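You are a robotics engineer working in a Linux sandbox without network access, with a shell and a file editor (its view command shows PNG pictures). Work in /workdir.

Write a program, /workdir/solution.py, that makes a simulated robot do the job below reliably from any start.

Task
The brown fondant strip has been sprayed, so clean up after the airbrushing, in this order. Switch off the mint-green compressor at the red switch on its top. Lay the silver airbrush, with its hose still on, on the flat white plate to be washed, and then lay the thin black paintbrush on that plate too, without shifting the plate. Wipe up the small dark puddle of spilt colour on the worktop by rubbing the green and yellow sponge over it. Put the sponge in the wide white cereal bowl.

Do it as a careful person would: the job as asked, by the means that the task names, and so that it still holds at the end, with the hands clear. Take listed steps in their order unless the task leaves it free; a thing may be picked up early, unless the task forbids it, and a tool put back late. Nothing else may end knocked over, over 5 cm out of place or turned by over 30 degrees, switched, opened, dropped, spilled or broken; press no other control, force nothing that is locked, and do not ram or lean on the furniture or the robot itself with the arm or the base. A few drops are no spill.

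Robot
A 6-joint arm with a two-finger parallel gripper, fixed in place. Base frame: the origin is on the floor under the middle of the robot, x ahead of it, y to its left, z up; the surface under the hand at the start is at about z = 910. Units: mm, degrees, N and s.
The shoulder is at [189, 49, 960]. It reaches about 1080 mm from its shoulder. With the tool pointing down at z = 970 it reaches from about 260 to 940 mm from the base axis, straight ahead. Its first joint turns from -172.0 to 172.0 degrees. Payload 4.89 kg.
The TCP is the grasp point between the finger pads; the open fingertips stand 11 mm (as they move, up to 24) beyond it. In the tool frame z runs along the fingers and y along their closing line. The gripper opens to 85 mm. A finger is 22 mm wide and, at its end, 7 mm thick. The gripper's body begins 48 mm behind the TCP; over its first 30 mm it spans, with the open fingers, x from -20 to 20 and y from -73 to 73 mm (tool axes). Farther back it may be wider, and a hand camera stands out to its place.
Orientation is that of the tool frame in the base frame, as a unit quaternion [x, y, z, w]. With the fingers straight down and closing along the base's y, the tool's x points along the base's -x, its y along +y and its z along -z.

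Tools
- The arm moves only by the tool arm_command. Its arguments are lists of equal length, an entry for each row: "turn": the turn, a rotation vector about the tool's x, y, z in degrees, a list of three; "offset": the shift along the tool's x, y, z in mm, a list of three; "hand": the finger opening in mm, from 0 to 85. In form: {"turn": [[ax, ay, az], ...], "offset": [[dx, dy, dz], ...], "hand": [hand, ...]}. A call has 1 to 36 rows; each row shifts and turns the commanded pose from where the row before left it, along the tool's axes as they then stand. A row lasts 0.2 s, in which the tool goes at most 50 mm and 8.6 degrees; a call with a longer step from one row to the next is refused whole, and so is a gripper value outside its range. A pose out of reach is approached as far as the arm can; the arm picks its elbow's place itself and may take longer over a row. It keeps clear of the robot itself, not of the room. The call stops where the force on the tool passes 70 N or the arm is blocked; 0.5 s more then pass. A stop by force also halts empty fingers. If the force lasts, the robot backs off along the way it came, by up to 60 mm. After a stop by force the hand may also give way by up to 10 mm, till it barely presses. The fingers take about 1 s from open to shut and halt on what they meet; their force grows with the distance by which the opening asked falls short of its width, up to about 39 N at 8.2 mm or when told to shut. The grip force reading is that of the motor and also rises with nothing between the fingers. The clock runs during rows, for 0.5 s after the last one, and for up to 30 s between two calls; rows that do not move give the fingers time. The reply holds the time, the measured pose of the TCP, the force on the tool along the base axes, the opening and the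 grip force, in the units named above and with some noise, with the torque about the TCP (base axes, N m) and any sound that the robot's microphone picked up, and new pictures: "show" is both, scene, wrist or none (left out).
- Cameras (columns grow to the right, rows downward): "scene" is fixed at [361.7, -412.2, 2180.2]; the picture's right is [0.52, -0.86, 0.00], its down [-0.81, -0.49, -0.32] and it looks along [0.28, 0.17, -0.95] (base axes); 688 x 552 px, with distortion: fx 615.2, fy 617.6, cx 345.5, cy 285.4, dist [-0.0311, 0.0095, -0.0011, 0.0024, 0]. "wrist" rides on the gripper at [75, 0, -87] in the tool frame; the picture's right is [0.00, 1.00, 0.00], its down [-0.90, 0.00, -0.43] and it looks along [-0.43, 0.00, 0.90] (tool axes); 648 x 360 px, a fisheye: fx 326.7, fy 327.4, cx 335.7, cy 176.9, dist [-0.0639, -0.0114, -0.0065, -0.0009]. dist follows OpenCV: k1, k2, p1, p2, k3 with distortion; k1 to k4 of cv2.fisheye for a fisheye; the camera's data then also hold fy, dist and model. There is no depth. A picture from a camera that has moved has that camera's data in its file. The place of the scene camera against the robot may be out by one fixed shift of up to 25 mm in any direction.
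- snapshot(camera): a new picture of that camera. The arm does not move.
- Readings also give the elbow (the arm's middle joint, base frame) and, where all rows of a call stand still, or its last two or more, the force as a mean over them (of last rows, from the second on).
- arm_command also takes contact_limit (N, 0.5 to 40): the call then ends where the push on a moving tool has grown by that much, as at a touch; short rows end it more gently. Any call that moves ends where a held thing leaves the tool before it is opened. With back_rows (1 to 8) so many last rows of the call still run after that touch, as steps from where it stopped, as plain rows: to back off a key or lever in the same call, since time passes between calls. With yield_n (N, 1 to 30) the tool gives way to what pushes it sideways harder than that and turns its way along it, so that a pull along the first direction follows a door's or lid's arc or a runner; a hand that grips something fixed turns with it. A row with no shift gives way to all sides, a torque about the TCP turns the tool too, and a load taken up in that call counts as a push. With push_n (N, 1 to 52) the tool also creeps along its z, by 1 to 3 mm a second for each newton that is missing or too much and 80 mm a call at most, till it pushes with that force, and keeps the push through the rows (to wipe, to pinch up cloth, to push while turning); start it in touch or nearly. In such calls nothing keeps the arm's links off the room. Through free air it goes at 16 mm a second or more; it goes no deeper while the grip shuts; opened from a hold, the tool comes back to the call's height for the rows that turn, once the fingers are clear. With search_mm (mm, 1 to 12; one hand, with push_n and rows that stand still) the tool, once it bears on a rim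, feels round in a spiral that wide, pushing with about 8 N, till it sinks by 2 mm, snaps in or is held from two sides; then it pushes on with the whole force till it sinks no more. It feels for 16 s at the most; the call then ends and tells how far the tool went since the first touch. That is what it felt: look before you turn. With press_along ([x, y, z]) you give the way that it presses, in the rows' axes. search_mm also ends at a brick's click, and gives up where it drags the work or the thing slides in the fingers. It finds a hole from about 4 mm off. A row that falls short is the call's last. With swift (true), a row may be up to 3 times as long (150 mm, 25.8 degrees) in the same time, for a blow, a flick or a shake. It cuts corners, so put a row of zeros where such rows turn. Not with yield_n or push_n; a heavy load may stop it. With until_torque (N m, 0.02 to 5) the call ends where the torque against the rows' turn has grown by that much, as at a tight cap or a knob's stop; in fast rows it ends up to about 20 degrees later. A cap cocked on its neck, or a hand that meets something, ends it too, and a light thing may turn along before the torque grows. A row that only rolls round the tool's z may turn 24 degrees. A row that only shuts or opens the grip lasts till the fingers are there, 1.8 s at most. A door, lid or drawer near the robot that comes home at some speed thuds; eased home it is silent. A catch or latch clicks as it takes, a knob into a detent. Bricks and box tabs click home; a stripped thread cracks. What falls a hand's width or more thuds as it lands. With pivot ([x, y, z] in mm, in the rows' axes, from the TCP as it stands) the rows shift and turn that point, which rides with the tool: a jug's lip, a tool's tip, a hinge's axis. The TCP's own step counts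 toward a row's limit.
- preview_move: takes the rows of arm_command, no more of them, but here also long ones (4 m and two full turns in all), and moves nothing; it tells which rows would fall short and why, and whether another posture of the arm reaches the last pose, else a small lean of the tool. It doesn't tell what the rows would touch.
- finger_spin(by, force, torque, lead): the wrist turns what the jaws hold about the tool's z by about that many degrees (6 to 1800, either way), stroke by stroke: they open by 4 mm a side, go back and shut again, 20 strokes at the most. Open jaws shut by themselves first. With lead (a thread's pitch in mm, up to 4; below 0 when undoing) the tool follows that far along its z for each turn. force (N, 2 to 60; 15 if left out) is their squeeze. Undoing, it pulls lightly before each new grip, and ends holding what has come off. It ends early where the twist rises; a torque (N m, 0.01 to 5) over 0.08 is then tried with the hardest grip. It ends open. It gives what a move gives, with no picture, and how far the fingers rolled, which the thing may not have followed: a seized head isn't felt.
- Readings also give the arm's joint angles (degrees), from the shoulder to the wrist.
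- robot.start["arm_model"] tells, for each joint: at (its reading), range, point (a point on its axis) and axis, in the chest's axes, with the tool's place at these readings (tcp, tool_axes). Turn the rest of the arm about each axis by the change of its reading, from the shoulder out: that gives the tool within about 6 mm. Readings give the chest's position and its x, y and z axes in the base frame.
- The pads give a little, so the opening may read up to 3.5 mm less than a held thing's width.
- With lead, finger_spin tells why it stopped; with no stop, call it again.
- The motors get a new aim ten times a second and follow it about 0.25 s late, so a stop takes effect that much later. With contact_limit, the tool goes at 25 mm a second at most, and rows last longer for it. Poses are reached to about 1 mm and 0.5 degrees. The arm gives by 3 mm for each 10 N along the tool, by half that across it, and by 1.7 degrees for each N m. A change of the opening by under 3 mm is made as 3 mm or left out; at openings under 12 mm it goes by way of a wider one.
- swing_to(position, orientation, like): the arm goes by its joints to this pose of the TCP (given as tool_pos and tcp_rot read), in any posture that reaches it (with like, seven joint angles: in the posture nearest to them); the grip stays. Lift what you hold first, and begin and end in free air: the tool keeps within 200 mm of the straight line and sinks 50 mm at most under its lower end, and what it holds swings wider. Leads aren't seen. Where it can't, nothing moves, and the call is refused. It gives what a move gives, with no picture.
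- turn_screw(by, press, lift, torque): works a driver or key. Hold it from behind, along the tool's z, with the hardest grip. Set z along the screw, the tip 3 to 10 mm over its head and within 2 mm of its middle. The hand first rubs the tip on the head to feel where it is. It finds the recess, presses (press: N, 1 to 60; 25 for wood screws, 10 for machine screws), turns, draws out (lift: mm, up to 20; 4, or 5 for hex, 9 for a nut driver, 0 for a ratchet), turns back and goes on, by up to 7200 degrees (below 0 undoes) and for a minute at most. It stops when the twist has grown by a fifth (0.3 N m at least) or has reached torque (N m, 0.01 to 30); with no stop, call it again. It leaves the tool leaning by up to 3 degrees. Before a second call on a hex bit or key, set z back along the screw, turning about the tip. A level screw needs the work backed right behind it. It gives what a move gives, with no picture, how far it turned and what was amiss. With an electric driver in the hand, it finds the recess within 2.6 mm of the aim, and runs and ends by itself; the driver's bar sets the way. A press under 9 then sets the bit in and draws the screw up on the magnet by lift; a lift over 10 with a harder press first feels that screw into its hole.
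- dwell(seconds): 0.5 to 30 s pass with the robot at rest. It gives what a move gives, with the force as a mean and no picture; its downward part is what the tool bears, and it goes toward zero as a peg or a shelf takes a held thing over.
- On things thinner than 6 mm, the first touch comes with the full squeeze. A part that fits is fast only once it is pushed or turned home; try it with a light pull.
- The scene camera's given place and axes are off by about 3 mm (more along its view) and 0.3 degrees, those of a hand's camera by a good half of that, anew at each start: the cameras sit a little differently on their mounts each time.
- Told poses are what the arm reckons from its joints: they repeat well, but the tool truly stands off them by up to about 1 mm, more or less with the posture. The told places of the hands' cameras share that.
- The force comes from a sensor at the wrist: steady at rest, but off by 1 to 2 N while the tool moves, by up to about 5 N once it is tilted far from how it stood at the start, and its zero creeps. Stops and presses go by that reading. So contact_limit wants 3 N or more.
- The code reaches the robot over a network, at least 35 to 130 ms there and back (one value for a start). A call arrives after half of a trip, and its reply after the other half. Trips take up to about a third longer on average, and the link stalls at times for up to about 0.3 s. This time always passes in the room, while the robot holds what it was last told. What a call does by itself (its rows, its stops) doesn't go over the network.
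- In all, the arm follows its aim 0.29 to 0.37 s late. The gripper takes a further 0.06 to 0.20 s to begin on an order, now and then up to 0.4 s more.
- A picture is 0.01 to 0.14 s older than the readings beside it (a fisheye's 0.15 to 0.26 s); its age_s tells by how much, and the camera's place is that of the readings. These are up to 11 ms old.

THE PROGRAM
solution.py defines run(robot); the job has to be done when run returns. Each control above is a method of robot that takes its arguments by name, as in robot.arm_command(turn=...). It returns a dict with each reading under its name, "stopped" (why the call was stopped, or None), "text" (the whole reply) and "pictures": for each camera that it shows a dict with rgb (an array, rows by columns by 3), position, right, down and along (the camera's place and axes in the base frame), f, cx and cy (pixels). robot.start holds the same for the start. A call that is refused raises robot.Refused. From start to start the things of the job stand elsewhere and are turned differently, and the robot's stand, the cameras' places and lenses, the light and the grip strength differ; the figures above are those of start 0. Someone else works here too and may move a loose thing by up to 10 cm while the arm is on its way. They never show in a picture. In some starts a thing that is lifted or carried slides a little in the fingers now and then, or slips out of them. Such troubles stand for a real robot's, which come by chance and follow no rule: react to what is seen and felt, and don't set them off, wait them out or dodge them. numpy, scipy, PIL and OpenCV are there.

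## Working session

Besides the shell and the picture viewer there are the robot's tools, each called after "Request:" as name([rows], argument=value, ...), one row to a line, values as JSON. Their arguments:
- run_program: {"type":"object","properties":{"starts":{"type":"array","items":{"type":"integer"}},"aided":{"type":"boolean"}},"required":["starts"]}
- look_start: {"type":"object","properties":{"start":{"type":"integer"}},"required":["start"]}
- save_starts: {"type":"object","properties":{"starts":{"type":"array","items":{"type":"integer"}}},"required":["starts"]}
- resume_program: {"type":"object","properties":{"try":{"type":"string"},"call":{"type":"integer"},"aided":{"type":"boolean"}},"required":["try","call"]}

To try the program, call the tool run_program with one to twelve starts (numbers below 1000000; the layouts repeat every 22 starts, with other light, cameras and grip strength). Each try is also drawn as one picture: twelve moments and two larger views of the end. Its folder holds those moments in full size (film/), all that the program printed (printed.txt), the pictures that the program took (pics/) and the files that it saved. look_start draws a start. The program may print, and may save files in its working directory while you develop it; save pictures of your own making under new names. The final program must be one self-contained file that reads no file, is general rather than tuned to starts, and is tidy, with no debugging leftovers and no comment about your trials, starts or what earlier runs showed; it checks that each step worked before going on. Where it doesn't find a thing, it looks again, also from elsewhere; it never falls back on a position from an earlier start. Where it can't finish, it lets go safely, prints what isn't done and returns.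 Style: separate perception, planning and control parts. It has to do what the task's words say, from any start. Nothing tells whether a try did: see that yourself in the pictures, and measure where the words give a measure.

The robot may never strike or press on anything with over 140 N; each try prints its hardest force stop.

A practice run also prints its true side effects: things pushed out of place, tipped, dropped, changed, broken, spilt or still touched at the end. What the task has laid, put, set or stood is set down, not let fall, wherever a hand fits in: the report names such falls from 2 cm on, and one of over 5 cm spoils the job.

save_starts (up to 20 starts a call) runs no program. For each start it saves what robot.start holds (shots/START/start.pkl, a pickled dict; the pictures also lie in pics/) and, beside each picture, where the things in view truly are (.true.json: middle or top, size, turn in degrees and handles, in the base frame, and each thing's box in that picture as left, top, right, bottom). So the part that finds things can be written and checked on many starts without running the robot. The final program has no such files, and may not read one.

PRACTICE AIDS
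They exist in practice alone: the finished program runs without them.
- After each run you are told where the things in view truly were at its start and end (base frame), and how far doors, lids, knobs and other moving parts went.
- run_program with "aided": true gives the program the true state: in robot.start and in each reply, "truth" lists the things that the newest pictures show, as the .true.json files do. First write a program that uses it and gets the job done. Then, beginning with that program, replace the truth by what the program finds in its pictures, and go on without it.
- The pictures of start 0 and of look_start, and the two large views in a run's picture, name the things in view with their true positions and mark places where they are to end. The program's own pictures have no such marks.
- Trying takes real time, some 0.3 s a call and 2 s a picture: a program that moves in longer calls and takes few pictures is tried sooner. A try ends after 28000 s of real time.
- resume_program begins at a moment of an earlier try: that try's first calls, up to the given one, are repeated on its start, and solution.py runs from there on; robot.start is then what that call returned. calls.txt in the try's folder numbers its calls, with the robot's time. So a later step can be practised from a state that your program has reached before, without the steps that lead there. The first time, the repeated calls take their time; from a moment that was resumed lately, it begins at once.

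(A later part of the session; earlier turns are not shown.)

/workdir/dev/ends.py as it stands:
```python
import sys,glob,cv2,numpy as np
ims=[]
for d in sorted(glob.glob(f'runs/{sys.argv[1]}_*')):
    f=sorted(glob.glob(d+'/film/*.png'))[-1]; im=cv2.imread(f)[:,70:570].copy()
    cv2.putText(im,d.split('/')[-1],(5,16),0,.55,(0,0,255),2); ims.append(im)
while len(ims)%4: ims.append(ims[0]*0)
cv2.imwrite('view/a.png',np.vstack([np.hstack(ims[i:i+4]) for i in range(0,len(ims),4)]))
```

View /workdir/view/a.png

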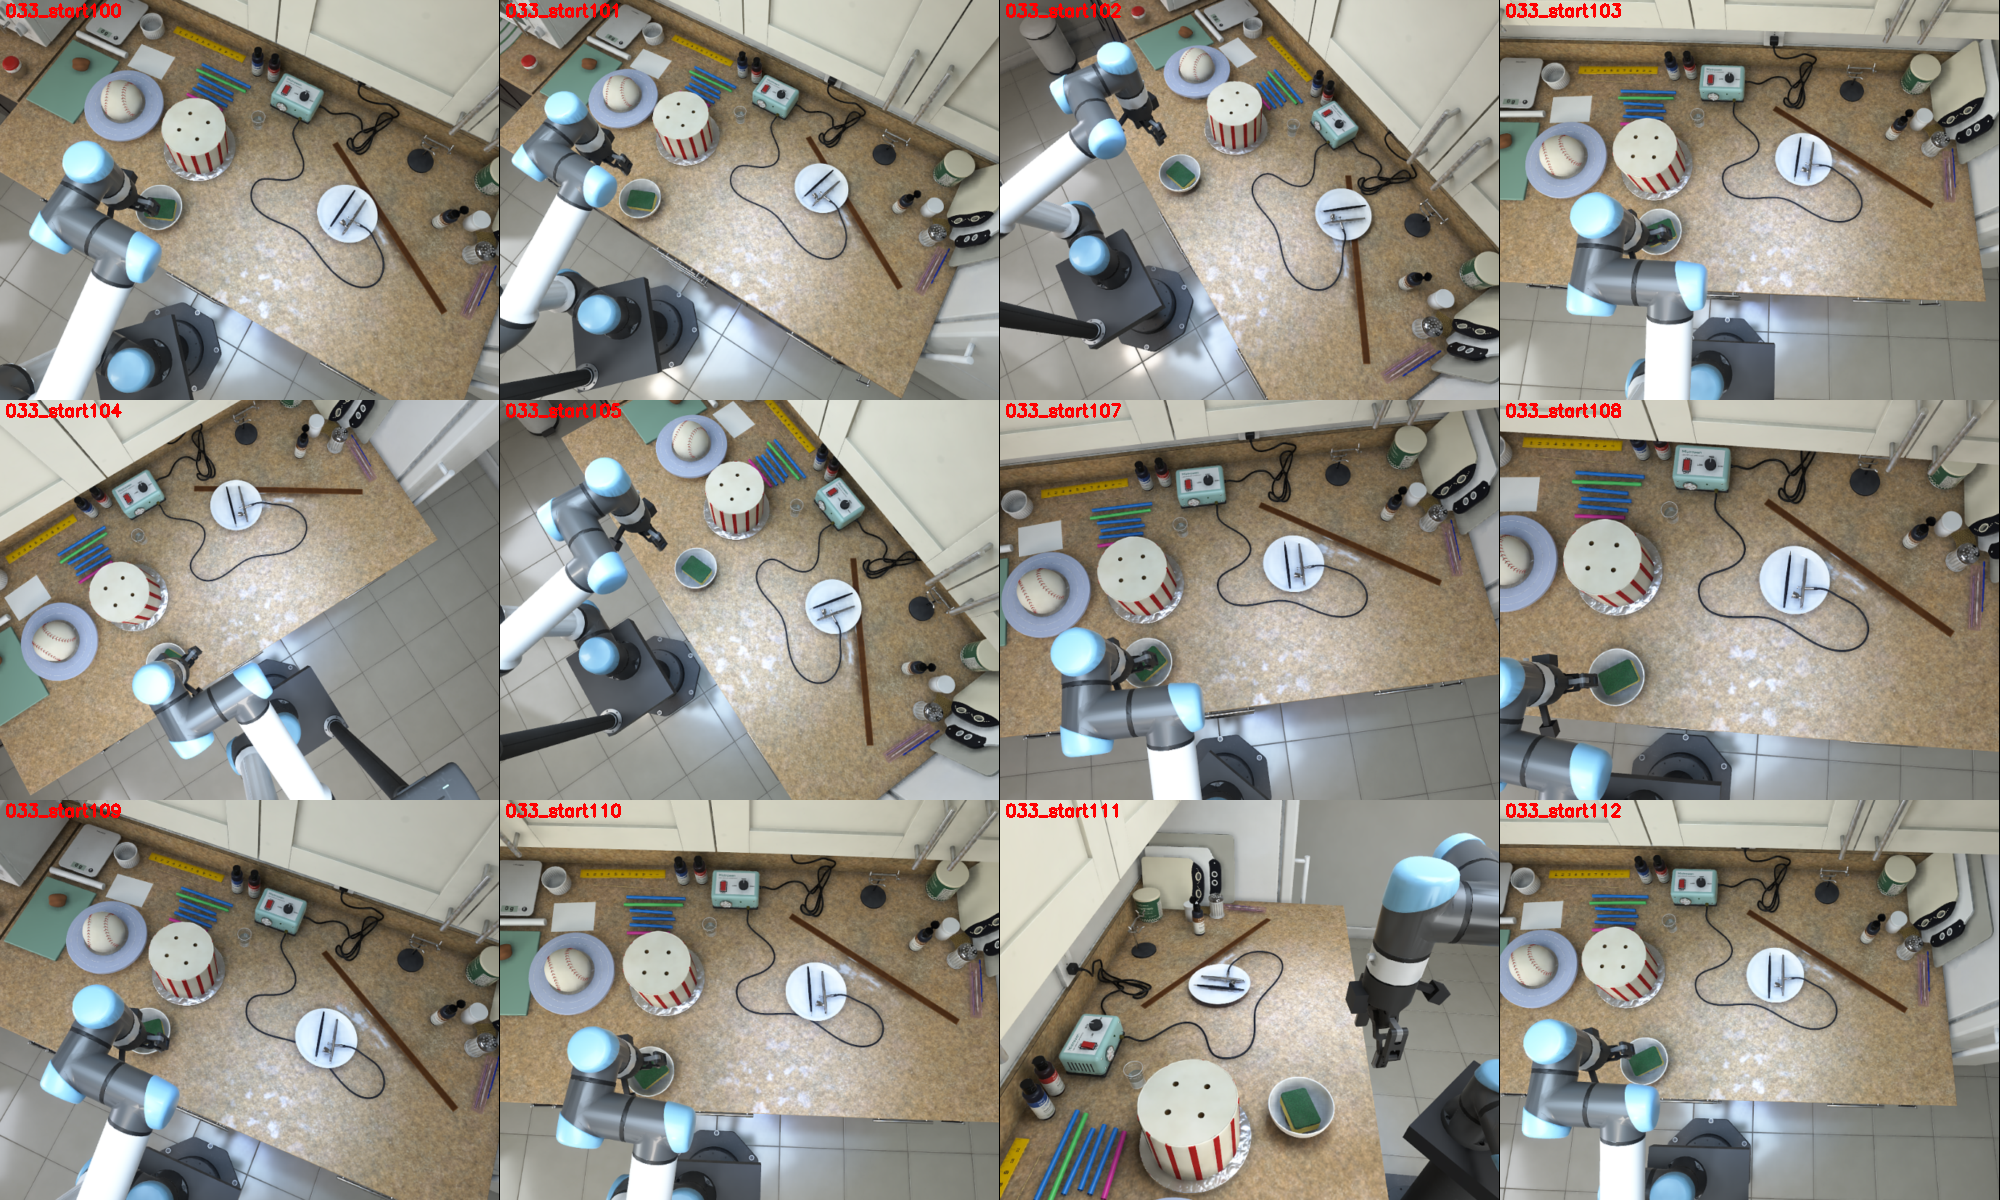

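View /workdir/runs/033_start108/film.png

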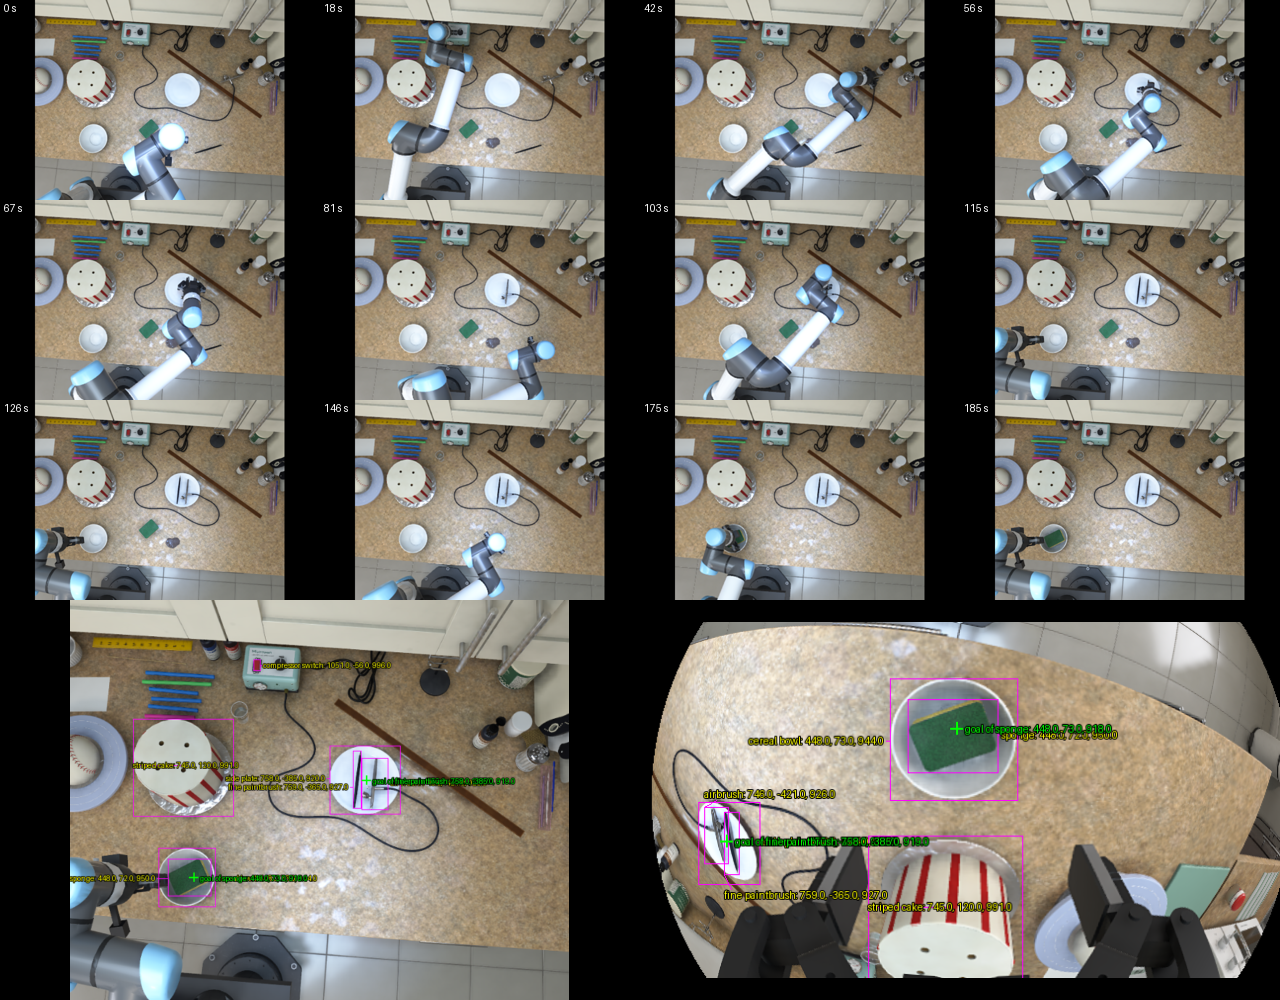

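Request:
run_program(starts=[106,113,114,115,116,117,118,119,120,121,18,40])

```text
start 106: the simulator could not run this start; take another

start 113: the program ran to its end; ended at 176 s after 54 calls; force stops 0; side effects: none; picture: runs/034_start113/film.png
truly, at the start (base frame, mm): compressor switch middle [1051.0, 44.0, 996.0], turned to 24.0 degrees (shut 0.0, open 24.0); airbrush middle [841.0, -573.0, 916.0], turned -81.0 degrees; side plate middle [749.0, -305.0, 920.0], turned -116.0 degrees; fine paintbrush middle [378.0, -360.0, 914.0], turned 77.0 degrees; sponge middle [449.0, -109.0, 926.0]; small bowl top [425.0, 51.0, 918.0], turned -22.0 degrees; cereal bowl middle [425.0, 51.0, 944.0], turned -22.0 degrees
truly, at the end (base frame, mm): compressor switch middle [1051.0, 44.0, 996.0], turned to -0.0 degrees (shut 0.0, open 24.0); airbrush middle [743.0, -341.0, 926.0], turned -16.0 degrees; side plate middle [749.0, -305.0, 920.0], turned -116.0 degrees; fine paintbrush middle [747.0, -284.0, 927.0], turned 179.0 degrees; sponge middle [425.0, 51.0, 950.0]; small bowl top [425.0, 51.0, 918.0], turned -22.0 degrees; cereal bowl middle [425.0, 51.0, 944.0], turned -22.0 degrees; striped cake middle [745.0, 220.0, 991.0], turned -90.0 degrees
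truly, parts that move: compressor switch turns from 0 (shut) to 24 (open) degrees: 24 at the start, -0 to 24 on the way, -0 at the end; pressure dial turns from 0 (shut) to 180 (open) degrees: 90 at the start, 90 to 90 on the way, 90 at the end; red colour flip lid turns from 0 (shut) to 165 (open) degrees: -0 at the start, -0 to -0 on the way, -0 at the end; blue colour flip lid turns from 0 (shut) to 165 (open) degrees: -0 at the start, -0 to -0 on the way, -0 at the end; brown colour flip lid turns from 0 (shut) to 165 (open) degrees: 104 at the start, 104 to 104 on the way, 104 at the end; airbrush trigger slides from 0 (shut) to 4 (open) mm: -0 at the start, -0 to -0 on the way, -0 at the end; stock cupboard drawer slides from 0 (shut) to 475 (open) mm: 0 at the start, 0 to 0 on the way, 0 at the end; top tool unit drawer slides from 0 (shut) to 475 (open) mm: 0 at the start, 0 to 0 on the way, 0 at the end
All done.

start 114: the program ran to its end; ended at 171 s after 56 calls; force stops 0; side effects: none; picture: runs/034_start114/film.png
truly, at the start (base frame, mm): compressor switch middle [1051.0, 44.0, 996.0], turned to 24.0 degrees (shut 0.0, open 24.0); airbrush middle [841.0, -573.0, 916.0], turned -81.0 degrees; side plate middle [830.0, -251.0, 920.0], turned -132.0 degrees; fine paintbrush middle [521.0, -409.0, 914.0], turned -36.0 degrees; sponge middle [370.0, -87.0, 926.0]; small bowl top [501.0, 76.0, 918.0], turned 80.0 degrees; cereal bowl middle [501.0, 76.0, 944.0], turned 80.0 degrees; striped cake middle [745.0, 220.0, 991.0], turned -90.0 degrees
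truly, at the end (base frame, mm): compressor switch middle [1051.0, 44.0, 996.0], turned to -0.0 degrees (shut 0.0, open 24.0); airbrush middle [819.0, -285.0, 926.0], turned -28.0 degrees; side plate middle [830.0, -251.0, 920.0], turned -132.0 degrees; fine paintbrush middle [836.0, -232.0, 927.0], turned -13.0 degrees; sponge middle [500.0, 75.0, 950.0]; cereal bowl middle [501.0, 76.0, 944.0], turned 80.0 degrees; striped cake middle [745.0, 220.0, 991.0], turned -90.0 degrees
truly, parts that move: compressor switch turns from 0 (shut) to 24 (open) degrees: 24 at the start, -0 to 24 on the way, -0 at the end; pressure dial turns from 0 (shut) to 180 (open) degrees: 90 at the start, 90 to 90 on the way, 90 at the end; red colour flip lid turns from 0 (shut) to 165 (open) degrees: -0 at the start, -0 to -0 on the way, -0 at the end; blue colour flip lid turns from 0 (shut) to 165 (open) degrees: -0 at the start, -0 to -0 on the way, -0 at the end; airbrush trigger slides from 0 (shut) to 4 (open) mm: -0 at the start, -0 to -0 on the way, -0 at the end; brown colour flip lid turns from 0 (shut) to 165 (open) degrees: 104 at the start, 104 to 104 on the way, 104 at the end; stock cupboard drawer slides from 0 (shut) to 475 (open) mm: 0 at the start, 0 to 0 on the way, 0 at the end; top tool unit drawer slides from 0 (shut) to 475 (open) mm: 0 at the start, 0 to 0 on the way, 0 at the end
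All done.

start 115: the program ran to its end; ended at 192 s after 58 calls; force stops 0; side effects: none; picture: runs/034_start115/film.png
truly, at the start (base frame, mm): compressor switch middle [1051.0, 44.0, 996.0], turned to 24.0 degrees (shut 0.0, open 24.0); airbrush middle [841.0, -573.0, 916.0], turned -81.0 degrees; side plate middle [803.0, -283.0, 920.0], turned 162.0 degrees; fine paintbrush middle [427.0, -588.0, 914.0], turned 27.0 degrees; sponge middle [390.0, -140.0, 926.0]; small bowl top [521.0, 164.0, 918.0], turned -82.0 degrees
truly, at the end (base frame, mm): compressor switch middle [1051.0, 44.0, 996.0], turned to -0.0 degrees (shut 0.0, open 24.0); airbrush middle [791.0, -317.0, 926.0], turned -25.0 degrees; side plate middle [803.0, -283.0, 920.0], turned 162.0 degrees; fine paintbrush middle [807.0, -262.0, 927.0], turned -10.0 degrees; sponge middle [522.0, 163.0, 950.0]; cereal bowl middle [521.0, 164.0, 944.0], turned -82.0 degrees; striped cake middle [745.0, 220.0, 991.0], turned -90.0 degrees
truly, parts that move: compressor switch turns from 0 (shut) to 24 (open) degrees: 24 at the start, -0 to 24 on the way, -0 at the end; pressure dial turns from 0 (shut) to 180 (open) degrees: 90 at the start, 90 to 90 on the way, 90 at the end; red colour flip lid turns from 0 (shut) to 165 (open) degrees: -0 at the start, -0 to -0 on the way, -0 at the end; blue colour flip lid turns from 0 (shut) to 165 (open) degrees: -0 at the start, -0 to -0 on the way, -0 at the end; airbrush trigger slides from 0 (shut) to 4 (open) mm: -0 at the start, -0 to -0 on the way, -0 at the end; brown colour flip lid turns from 0 (shut) to 165 (open) degrees: 104 at the start, 104 to 104 on the way, 104 at the end; case lid turns from 0 (shut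) to 115 (open) degrees: -0 at the start, -0 to -0 on the way, -0 at the end; turntable plate turns from 0 (shut) to 360 (open) degrees: 0 at the start, 0 to 0 on the way, 0 at the end
All done.

start 116: the program ran to its end; ended at 182 s after 55 calls; force stops 0; side effects: none; picture: runs/034_start116/film.png
truly, at the start (base frame, mm): compressor switch middle [1051.0, 44.0, 996.0], turned to 24.0 degrees (shut 0.0, open 24.0); airbrush middle [841.0, -573.0, 916.0], turned -81.0 degrees; side plate middle [741.0, -293.0, 920.0], turned 128.0 degrees; fine paintbrush middle [516.0, -621.0, 914.0], turned -111.0 degrees; sponge middle [445.0, -52.0, 926.0]; small bowl top [458.0, 113.0, 918.0], turned 116.0 degrees
truly, at the end (base frame, mm): compressor switch middle [1051.0, 44.0, 996.0], turned to -0.0 degrees (shut 0.0, open 24.0); airbrush middle [735.0, -330.0, 927.0], turned -14.0 degrees; side plate middle [741.0, -293.0, 920.0], turned 127.0 degrees; fine paintbrush middle [740.0, -274.0, 927.0], turned 0.0 degrees; sponge middle [458.0, 113.0, 951.0]; small bowl top [458.0, 113.0, 918.0], turned 116.0 degrees; cereal bowl middle [458.0, 113.0, 944.0], turned 116.0 degrees; striped cake middle [745.0, 220.0, 991.0], turned -90.0 degrees
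truly, parts that move: compressor switch turns from 0 (shut) to 24 (open) degrees: 24 at the start, -0 to 24 on the way, -0 at the end; pressure dial turns from 0 (shut) to 180 (open) degrees: 90 at the start, 90 to 90 on the way, 90 at the end; red colour flip lid turns from 0 (shut) to 165 (open) degrees: -0 at the start, -0 to -0 on the way, -0 at the end; blue colour flip lid turns from 0 (shut) to 165 (open) degrees: -0 at the start, -0 to -0 on the way, -0 at the end; brown colour flip lid turns from 0 (shut) to 165 (open) degrees: 104 at the start, 104 to 104 on the way, 104 at the end; airbrush trigger slides from 0 (shut) to 4 (open) mm: -0 at the start, -0 to -0 on the way, -0 at the end; stock cupboard drawer slides from 0 (shut) to 475 (open) mm: 0 at the start, 0 to 0 on the way, 0 at the end; top tool unit drawer slides from 0 (shut) to 475 (open) mm: 0 at the start, 0 to 0 on the way, 0 at the end
All done.

start 117: the program ran to its end; ended at 180 s after 55 calls; force stops 0; side effects: none; picture: runs/034_start117/film.png
truly, at the start (base frame, mm): compressor switch middle [783.0, 704.0, 996.0], turned to 24.0 degrees (shut 0.0, open 24.0); airbrush middle [1070.0, 120.0, 916.0], turned -36.0 degrees; side plate middle [852.0, 241.0, 920.0], turned -125.0 degrees; fine paintbrush middle [723.0, -191.0, 914.0], turned 106.0 degrees; sponge middle [425.0, 270.0, 926.0]; small bowl top [232.0, 361.0, 918.0], turned -102.0 degrees; cereal bowl middle [232.0, 361.0, 944.0], turned -102.0 degrees
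truly, at the end (base frame, mm): compressor switch middle [782.0, 704.0, 996.0], turned to -0.0 degrees (shut 0.0, open 24.0); airbrush middle [869.0, 208.0, 927.0], turned 24.0 degrees; side plate middle [852.0, 241.0, 920.0], turned -126.0 degrees; fine paintbrush middle [840.0, 259.0, 927.0], turned -142.0 degrees; sponge middle [232.0, 360.0, 950.0]; small bowl top [232.0, 361.0, 918.0], turned -102.0 degrees; cereal bowl middle [232.0, 361.0, 944.0], turned -102.0 degrees; striped cake middle [442.0, 612.0, 991.0], turned -45.0 degrees
truly, parts that move: compressor switch turns from 0 (shut) to 24 (open) degrees: 24 at the start, -0 to 24 on the way, -0 at the end; pressure dial turns from 0 (shut) to 180 (open) degrees: 90 at the start, 90 to 90 on the way, 90 at the end; red colour flip lid turns from 0 (shut) to 165 (open) degrees: -0 at the start, -0 to -0 on the way, -0 at the end; blue colour flip lid turns from 0 (shut) to 165 (open) degrees: -0 at the start, -0 to -0 on the way, -0 at the end; brown colour flip lid turns from 0 (shut) to 165 (open) degrees: 104 at the start, 104 to 104 on the way, 104 at the end; airbrush trigger slides from 0 (shut) to 4 (open) mm: -0 at the start, -0 to -0 on the way, -0 at the end; stock cupboard drawer slides from 0 (shut) to 475 (open) mm: 0 at the start, 0 to 0 on the way, 0 at the end; top tool unit drawer slides from 0 (shut) to 475 (open) mm: 0 at the start, 0 to 0 on the way, 0 at the end
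All done.

start 118: the program ran to its end; ended at 191 s after 59 calls; force stops 0; side effects: none; picture: runs/034_start118/film.png
truly, at the start (base frame, mm): compressor switch middle [1051.0, 44.0, 996.0], turned to 24.0 degrees (shut 0.0, open 24.0); airbrush middle [841.0, -573.0, 916.0], turned -81.0 degrees; side plate middle [774.0, -349.0, 920.0], turned 178.0 degrees; fine paintbrush middle [412.0, -552.0, 914.0], turned -27.0 degrees; sponge middle [460.0, -111.0, 926.0]; small bowl top [488.0, 117.0, 918.0], turned -61.0 degrees; cereal bowl middle [488.0, 117.0, 944.0], turned -61.0 degrees
truly, at the end (base frame, mm): compressor switch middle [1051.0, 44.0, 996.0], turned to -0.0 degrees (shut 0.0, open 24.0); airbrush middle [766.0, -384.0, 926.0], turned -21.0 degrees; side plate middle [774.0, -349.0, 920.0], turned 178.0 degrees; fine paintbrush middle [776.0, -328.0, 927.0], turned -6.0 degrees; sponge middle [488.0, 117.0, 950.0]; small bowl top [488.0, 117.0, 918.0], turned -61.0 degrees; cereal bowl middle [488.0, 117.0, 944.0], turned -61.0 degrees; striped cake middle [745.0, 220.0, 991.0], turned -90.0 degrees
truly, parts that move: compressor switch turns from 0 (shut) to 24 (open) degrees: 24 at the start, -0 to 24 on the way, -0 at the end; pressure dial turns from 0 (shut) to 180 (open) degrees: 90 at the start, 90 to 90 on the way, 90 at the end; red colour flip lid turns from 0 (shut) to 165 (open) degrees: -0 at the start, -0 to -0 on the way, -0 at the end; blue colour flip lid turns from 0 (shut) to 165 (open) degrees: -0 at the start, -0 to -0 on the way, -0 at the end; brown colour flip lid turns from 0 (shut) to 165 (open) degrees: 104 at the start, 104 to 104 on the way, 104 at the end; airbrush trigger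 slides from 0 (shut) to 4 (open) mm: -0 at the start, -0 to -0 on the way, -0 at the end; stock cupboard drawer slides from 0 (shut) to 475 (open) mm: 0 at the start, 0 to 0 on the way, 0 at the end; case lid turns from 0 (shut) to 115 (open) degrees: -0 at the start, -0 to -0 on the way, -0 at the end
All done.

start 119: the program ran to its end; ended at 191 s after 59 calls; force stops 0; side effects: none; picture: runs/034_start119/film.png
truly, at the start (base frame, mm): compressor switch middle [1051.0, 44.0, 996.0], turned to 24.0 degrees (shut 0.0, open 24.0); airbrush middle [841.0, -572.0, 916.0], turned -81.0 degrees; side plate middle [782.0, -329.0, 920.0], turned -6.0 degrees; fine paintbrush middle [449.0, -558.0, 914.0], turned -159.0 degrees; sponge middle [435.0, -144.0, 926.0]; small bowl top [455.0, 48.0, 918.0], turned 135.0 degrees; cereal bowl middle [455.0, 48.0, 944.0], turned 135.0 degrees
truly, at the end (base frame, mm): compressor switch middle [1051.0, 44.0, 996.0], turned to -0.0 degrees (shut 0.0, open 24.0); airbrush middle [775.0, -364.0, 926.0], turned -22.0 degrees; side plate middle [782.0, -329.0, 920.0], turned -6.0 degrees; fine paintbrush middle [785.0, -308.0, 927.0], turned 172.0 degrees; sponge middle [456.0, 48.0, 950.0]; small bowl top [455.0, 48.0, 918.0], turned 135.0 degrees; cereal bowl middle [455.0, 48.0, 944.0], turned 135.0 degrees; striped cake middle [745.0, 220.0, 991.0], turned -90.0 degrees
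truly, parts that move: compressor switch turns from 0 (shut) to 24 (open) degrees: 24 at the start, -0 to 24 on the way, -0 at the end; pressure dial turns from 0 (shut) to 180 (open) degrees: 90 at the start, 90 to 90 on the way, 90 at the end; red colour flip lid turns from 0 (shut) to 165 (open) degrees: -0 at the start, -0 to -0 on the way, -0 at the end; blue colour flip lid turns from 0 (shut) to 165 (open) degrees: -0 at the start, -0 to -0 on the way, -0 at the end; brown colour flip lid turns from 0 (shut) to 165 (open) degrees: 104 at the start, 104 to 104 on the way, 104 at the end; airbrush trigger slides from 0 (shut) to 4 (open) mm: -0 at the start, -0 to -0 on the way, -0 at the end; stock cupboard drawer slides from 0 (shut) to 475 (open) mm: 0 at the start, 0 to 0 on the way, 0 at the end; case lid turns from 0 (shut) to 115 (open) degrees: -0 at the start, -0 to -0 on the way, -0 at the end
All done.

start 120: the program ran to its end; ended at 180 s after 54 calls; force stops 0; side effects: none; picture: runs/034_start120/film.png
truly, at the start (base frame, mm): compressor switch middle [783.0, 704.0, 996.0], turned to 24.0 degrees (shut 0.0, open 24.0); airbrush middle [1070.0, 120.0, 916.0], turned -36.0 degrees; side plate middle [828.0, 312.0, 920.0], turned -17.0 degrees; fine paintbrush middle [871.0, -140.0, 914.0], turned -35.0 degrees; sponge middle [525.0, 211.0, 926.0]; small bowl top [226.0, 368.0, 918.0], turned 173.0 degrees
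truly, at the end (base frame, mm): compressor switch middle [782.0, 704.0, 996.0], turned to -0.0 degrees (shut 0.0, open 24.0); airbrush middle [844.0, 281.0, 926.0], turned 20.0 degrees; side plate middle [828.0, 312.0, 920.0], turned -17.0 degrees; fine paintbrush middle [815.0, 330.0, 927.0], turned 34.0 degrees; sponge middle [226.0, 368.0, 950.0]; small bowl top [226.0, 368.0, 918.0], turned 173.0 degrees; cereal bowl middle [226.0, 368.0, 944.0], turned 173.0 degrees; striped cake middle [442.0, 612.0, 991.0], turned -45.0 degrees
truly, parts that move: compressor switch turns from 0 (shut) to 24 (open) degrees: 24 at the start, -0 to 24 on the way, -0 at the end; pressure dial turns from 0 (shut) to 180 (open) degrees: 90 at the start, 90 to 90 on the way, 90 at the end; red colour flip lid turns from 0 (shut) to 165 (open) degrees: -0 at the start, -0 to -0 on the way, -0 at the end; blue colour flip lid turns from 0 (shut) to 165 (open) degrees: -0 at the start, -0 to -0 on the way, -0 at the end; airbrush trigger slides from 0 (shut) to 4 (open) mm: -0 at the start, -0 to -0 on the way, -0 at the end; brown colour flip lid turns from 0 (shut) to 165 (open) degrees: 104 at the start, 104 to 104 on the way, 104 at the end; case lid turns from 0 (shut) to 115 (open) degrees: -0 at the start, -0 to -0 on the way, -0 at the end; turntable plate turns from 0 (shut) to 360 (open) degrees: 0 at the start, 0 to 0 on the way, 0 at the end
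All done.

start 121: the program ran to its end; ended at 175 s after 56 calls; force stops 0; side effects: none; picture: runs/034_start121/film.png
truly, at the start (base frame, mm): compressor switch middle [783.0, 704.0, 996.0], turned to 24.0 degrees (shut 0.0, open 24.0); airbrush middle [1070.0, 120.0, 916.0], turned -36.0 degrees; side plate middle [821.0, 261.0, 920.0], turned 164.0 degrees; fine paintbrush middle [794.0, -198.0, 914.0], turned 162.0 degrees; sponge middle [370.0, 300.0, 926.0]; small bowl top [240.0, 467.0, 918.0], turned 64.0 degrees
truly, at the end (base frame, mm): compressor switch middle [782.0, 704.0, 996.0], turned to -0.0 degrees (shut 0.0, open 24.0); airbrush middle [841.0, 231.0, 926.0], turned 26.0 degrees; side plate middle [821.0, 261.0, 920.0], turned 164.0 degrees; fine paintbrush middle [808.0, 277.0, 927.0], turned -139.0 degrees; sponge middle [238.0, 467.0, 950.0]; cereal bowl middle [240.0, 467.0, 944.0], turned 64.0 degrees; striped cake middle [442.0, 612.0, 991.0], turned -45.0 degrees
truly, parts that move: compressor switch turns from 0 (shut) to 24 (open) degrees: 24 at the start, -0 to 24 on the way, -0 at the end; pressure dial turns from 0 (shut) to 180 (open) degrees: 90 at the start, 90 to 90 on the way, 90 at the end; red colour flip lid turns from 0 (shut) to 165 (open) degrees: -0 at the start, -0 to -0 on the way, -0 at the end; blue colour flip lid turns from 0 (shut) to 165 (open) degrees: -0 at the start, -0 to -0 on the way, -0 at the end; brown colour flip lid turns from 0 (shut) to 165 (open) degrees: 104 at the start, 104 to 104 on the way, 104 at the end; airbrush trigger slides from 0 (shut) to 4 (open) mm: -0 at the start, -0 to -0 on the way, -0 at the end; stock cupboard drawer slides from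 0 (shut) to 475 (open) mm: 0 at the start, 0 to 0 on the way, 0 at the end; case lid turns from 0 (shut) to 115 (open) degrees: -0 at the start, -0 to -0 on the way, -0 at the end
All done.

start 18: the simulator could not run this start; take another

start 40: the simulator could not run this start; take another
```

```bash
cd /workdir; for d in runs/034_*; do [ -d $d/film ] || echo "no film: $d"; done; sed -i "s|for d in sorted(glob.glob(f'runs/{sys.argv\[1\]}_\*')):|for d in [x[:-5] for x in sorted(glob.glob(f'runs/{sys.argv[1]}_*/film')) if glob.glob(x+'/*.png')]:|" dev/ends.py; python3 dev/ends.py 034
```

```text
(no output)
```

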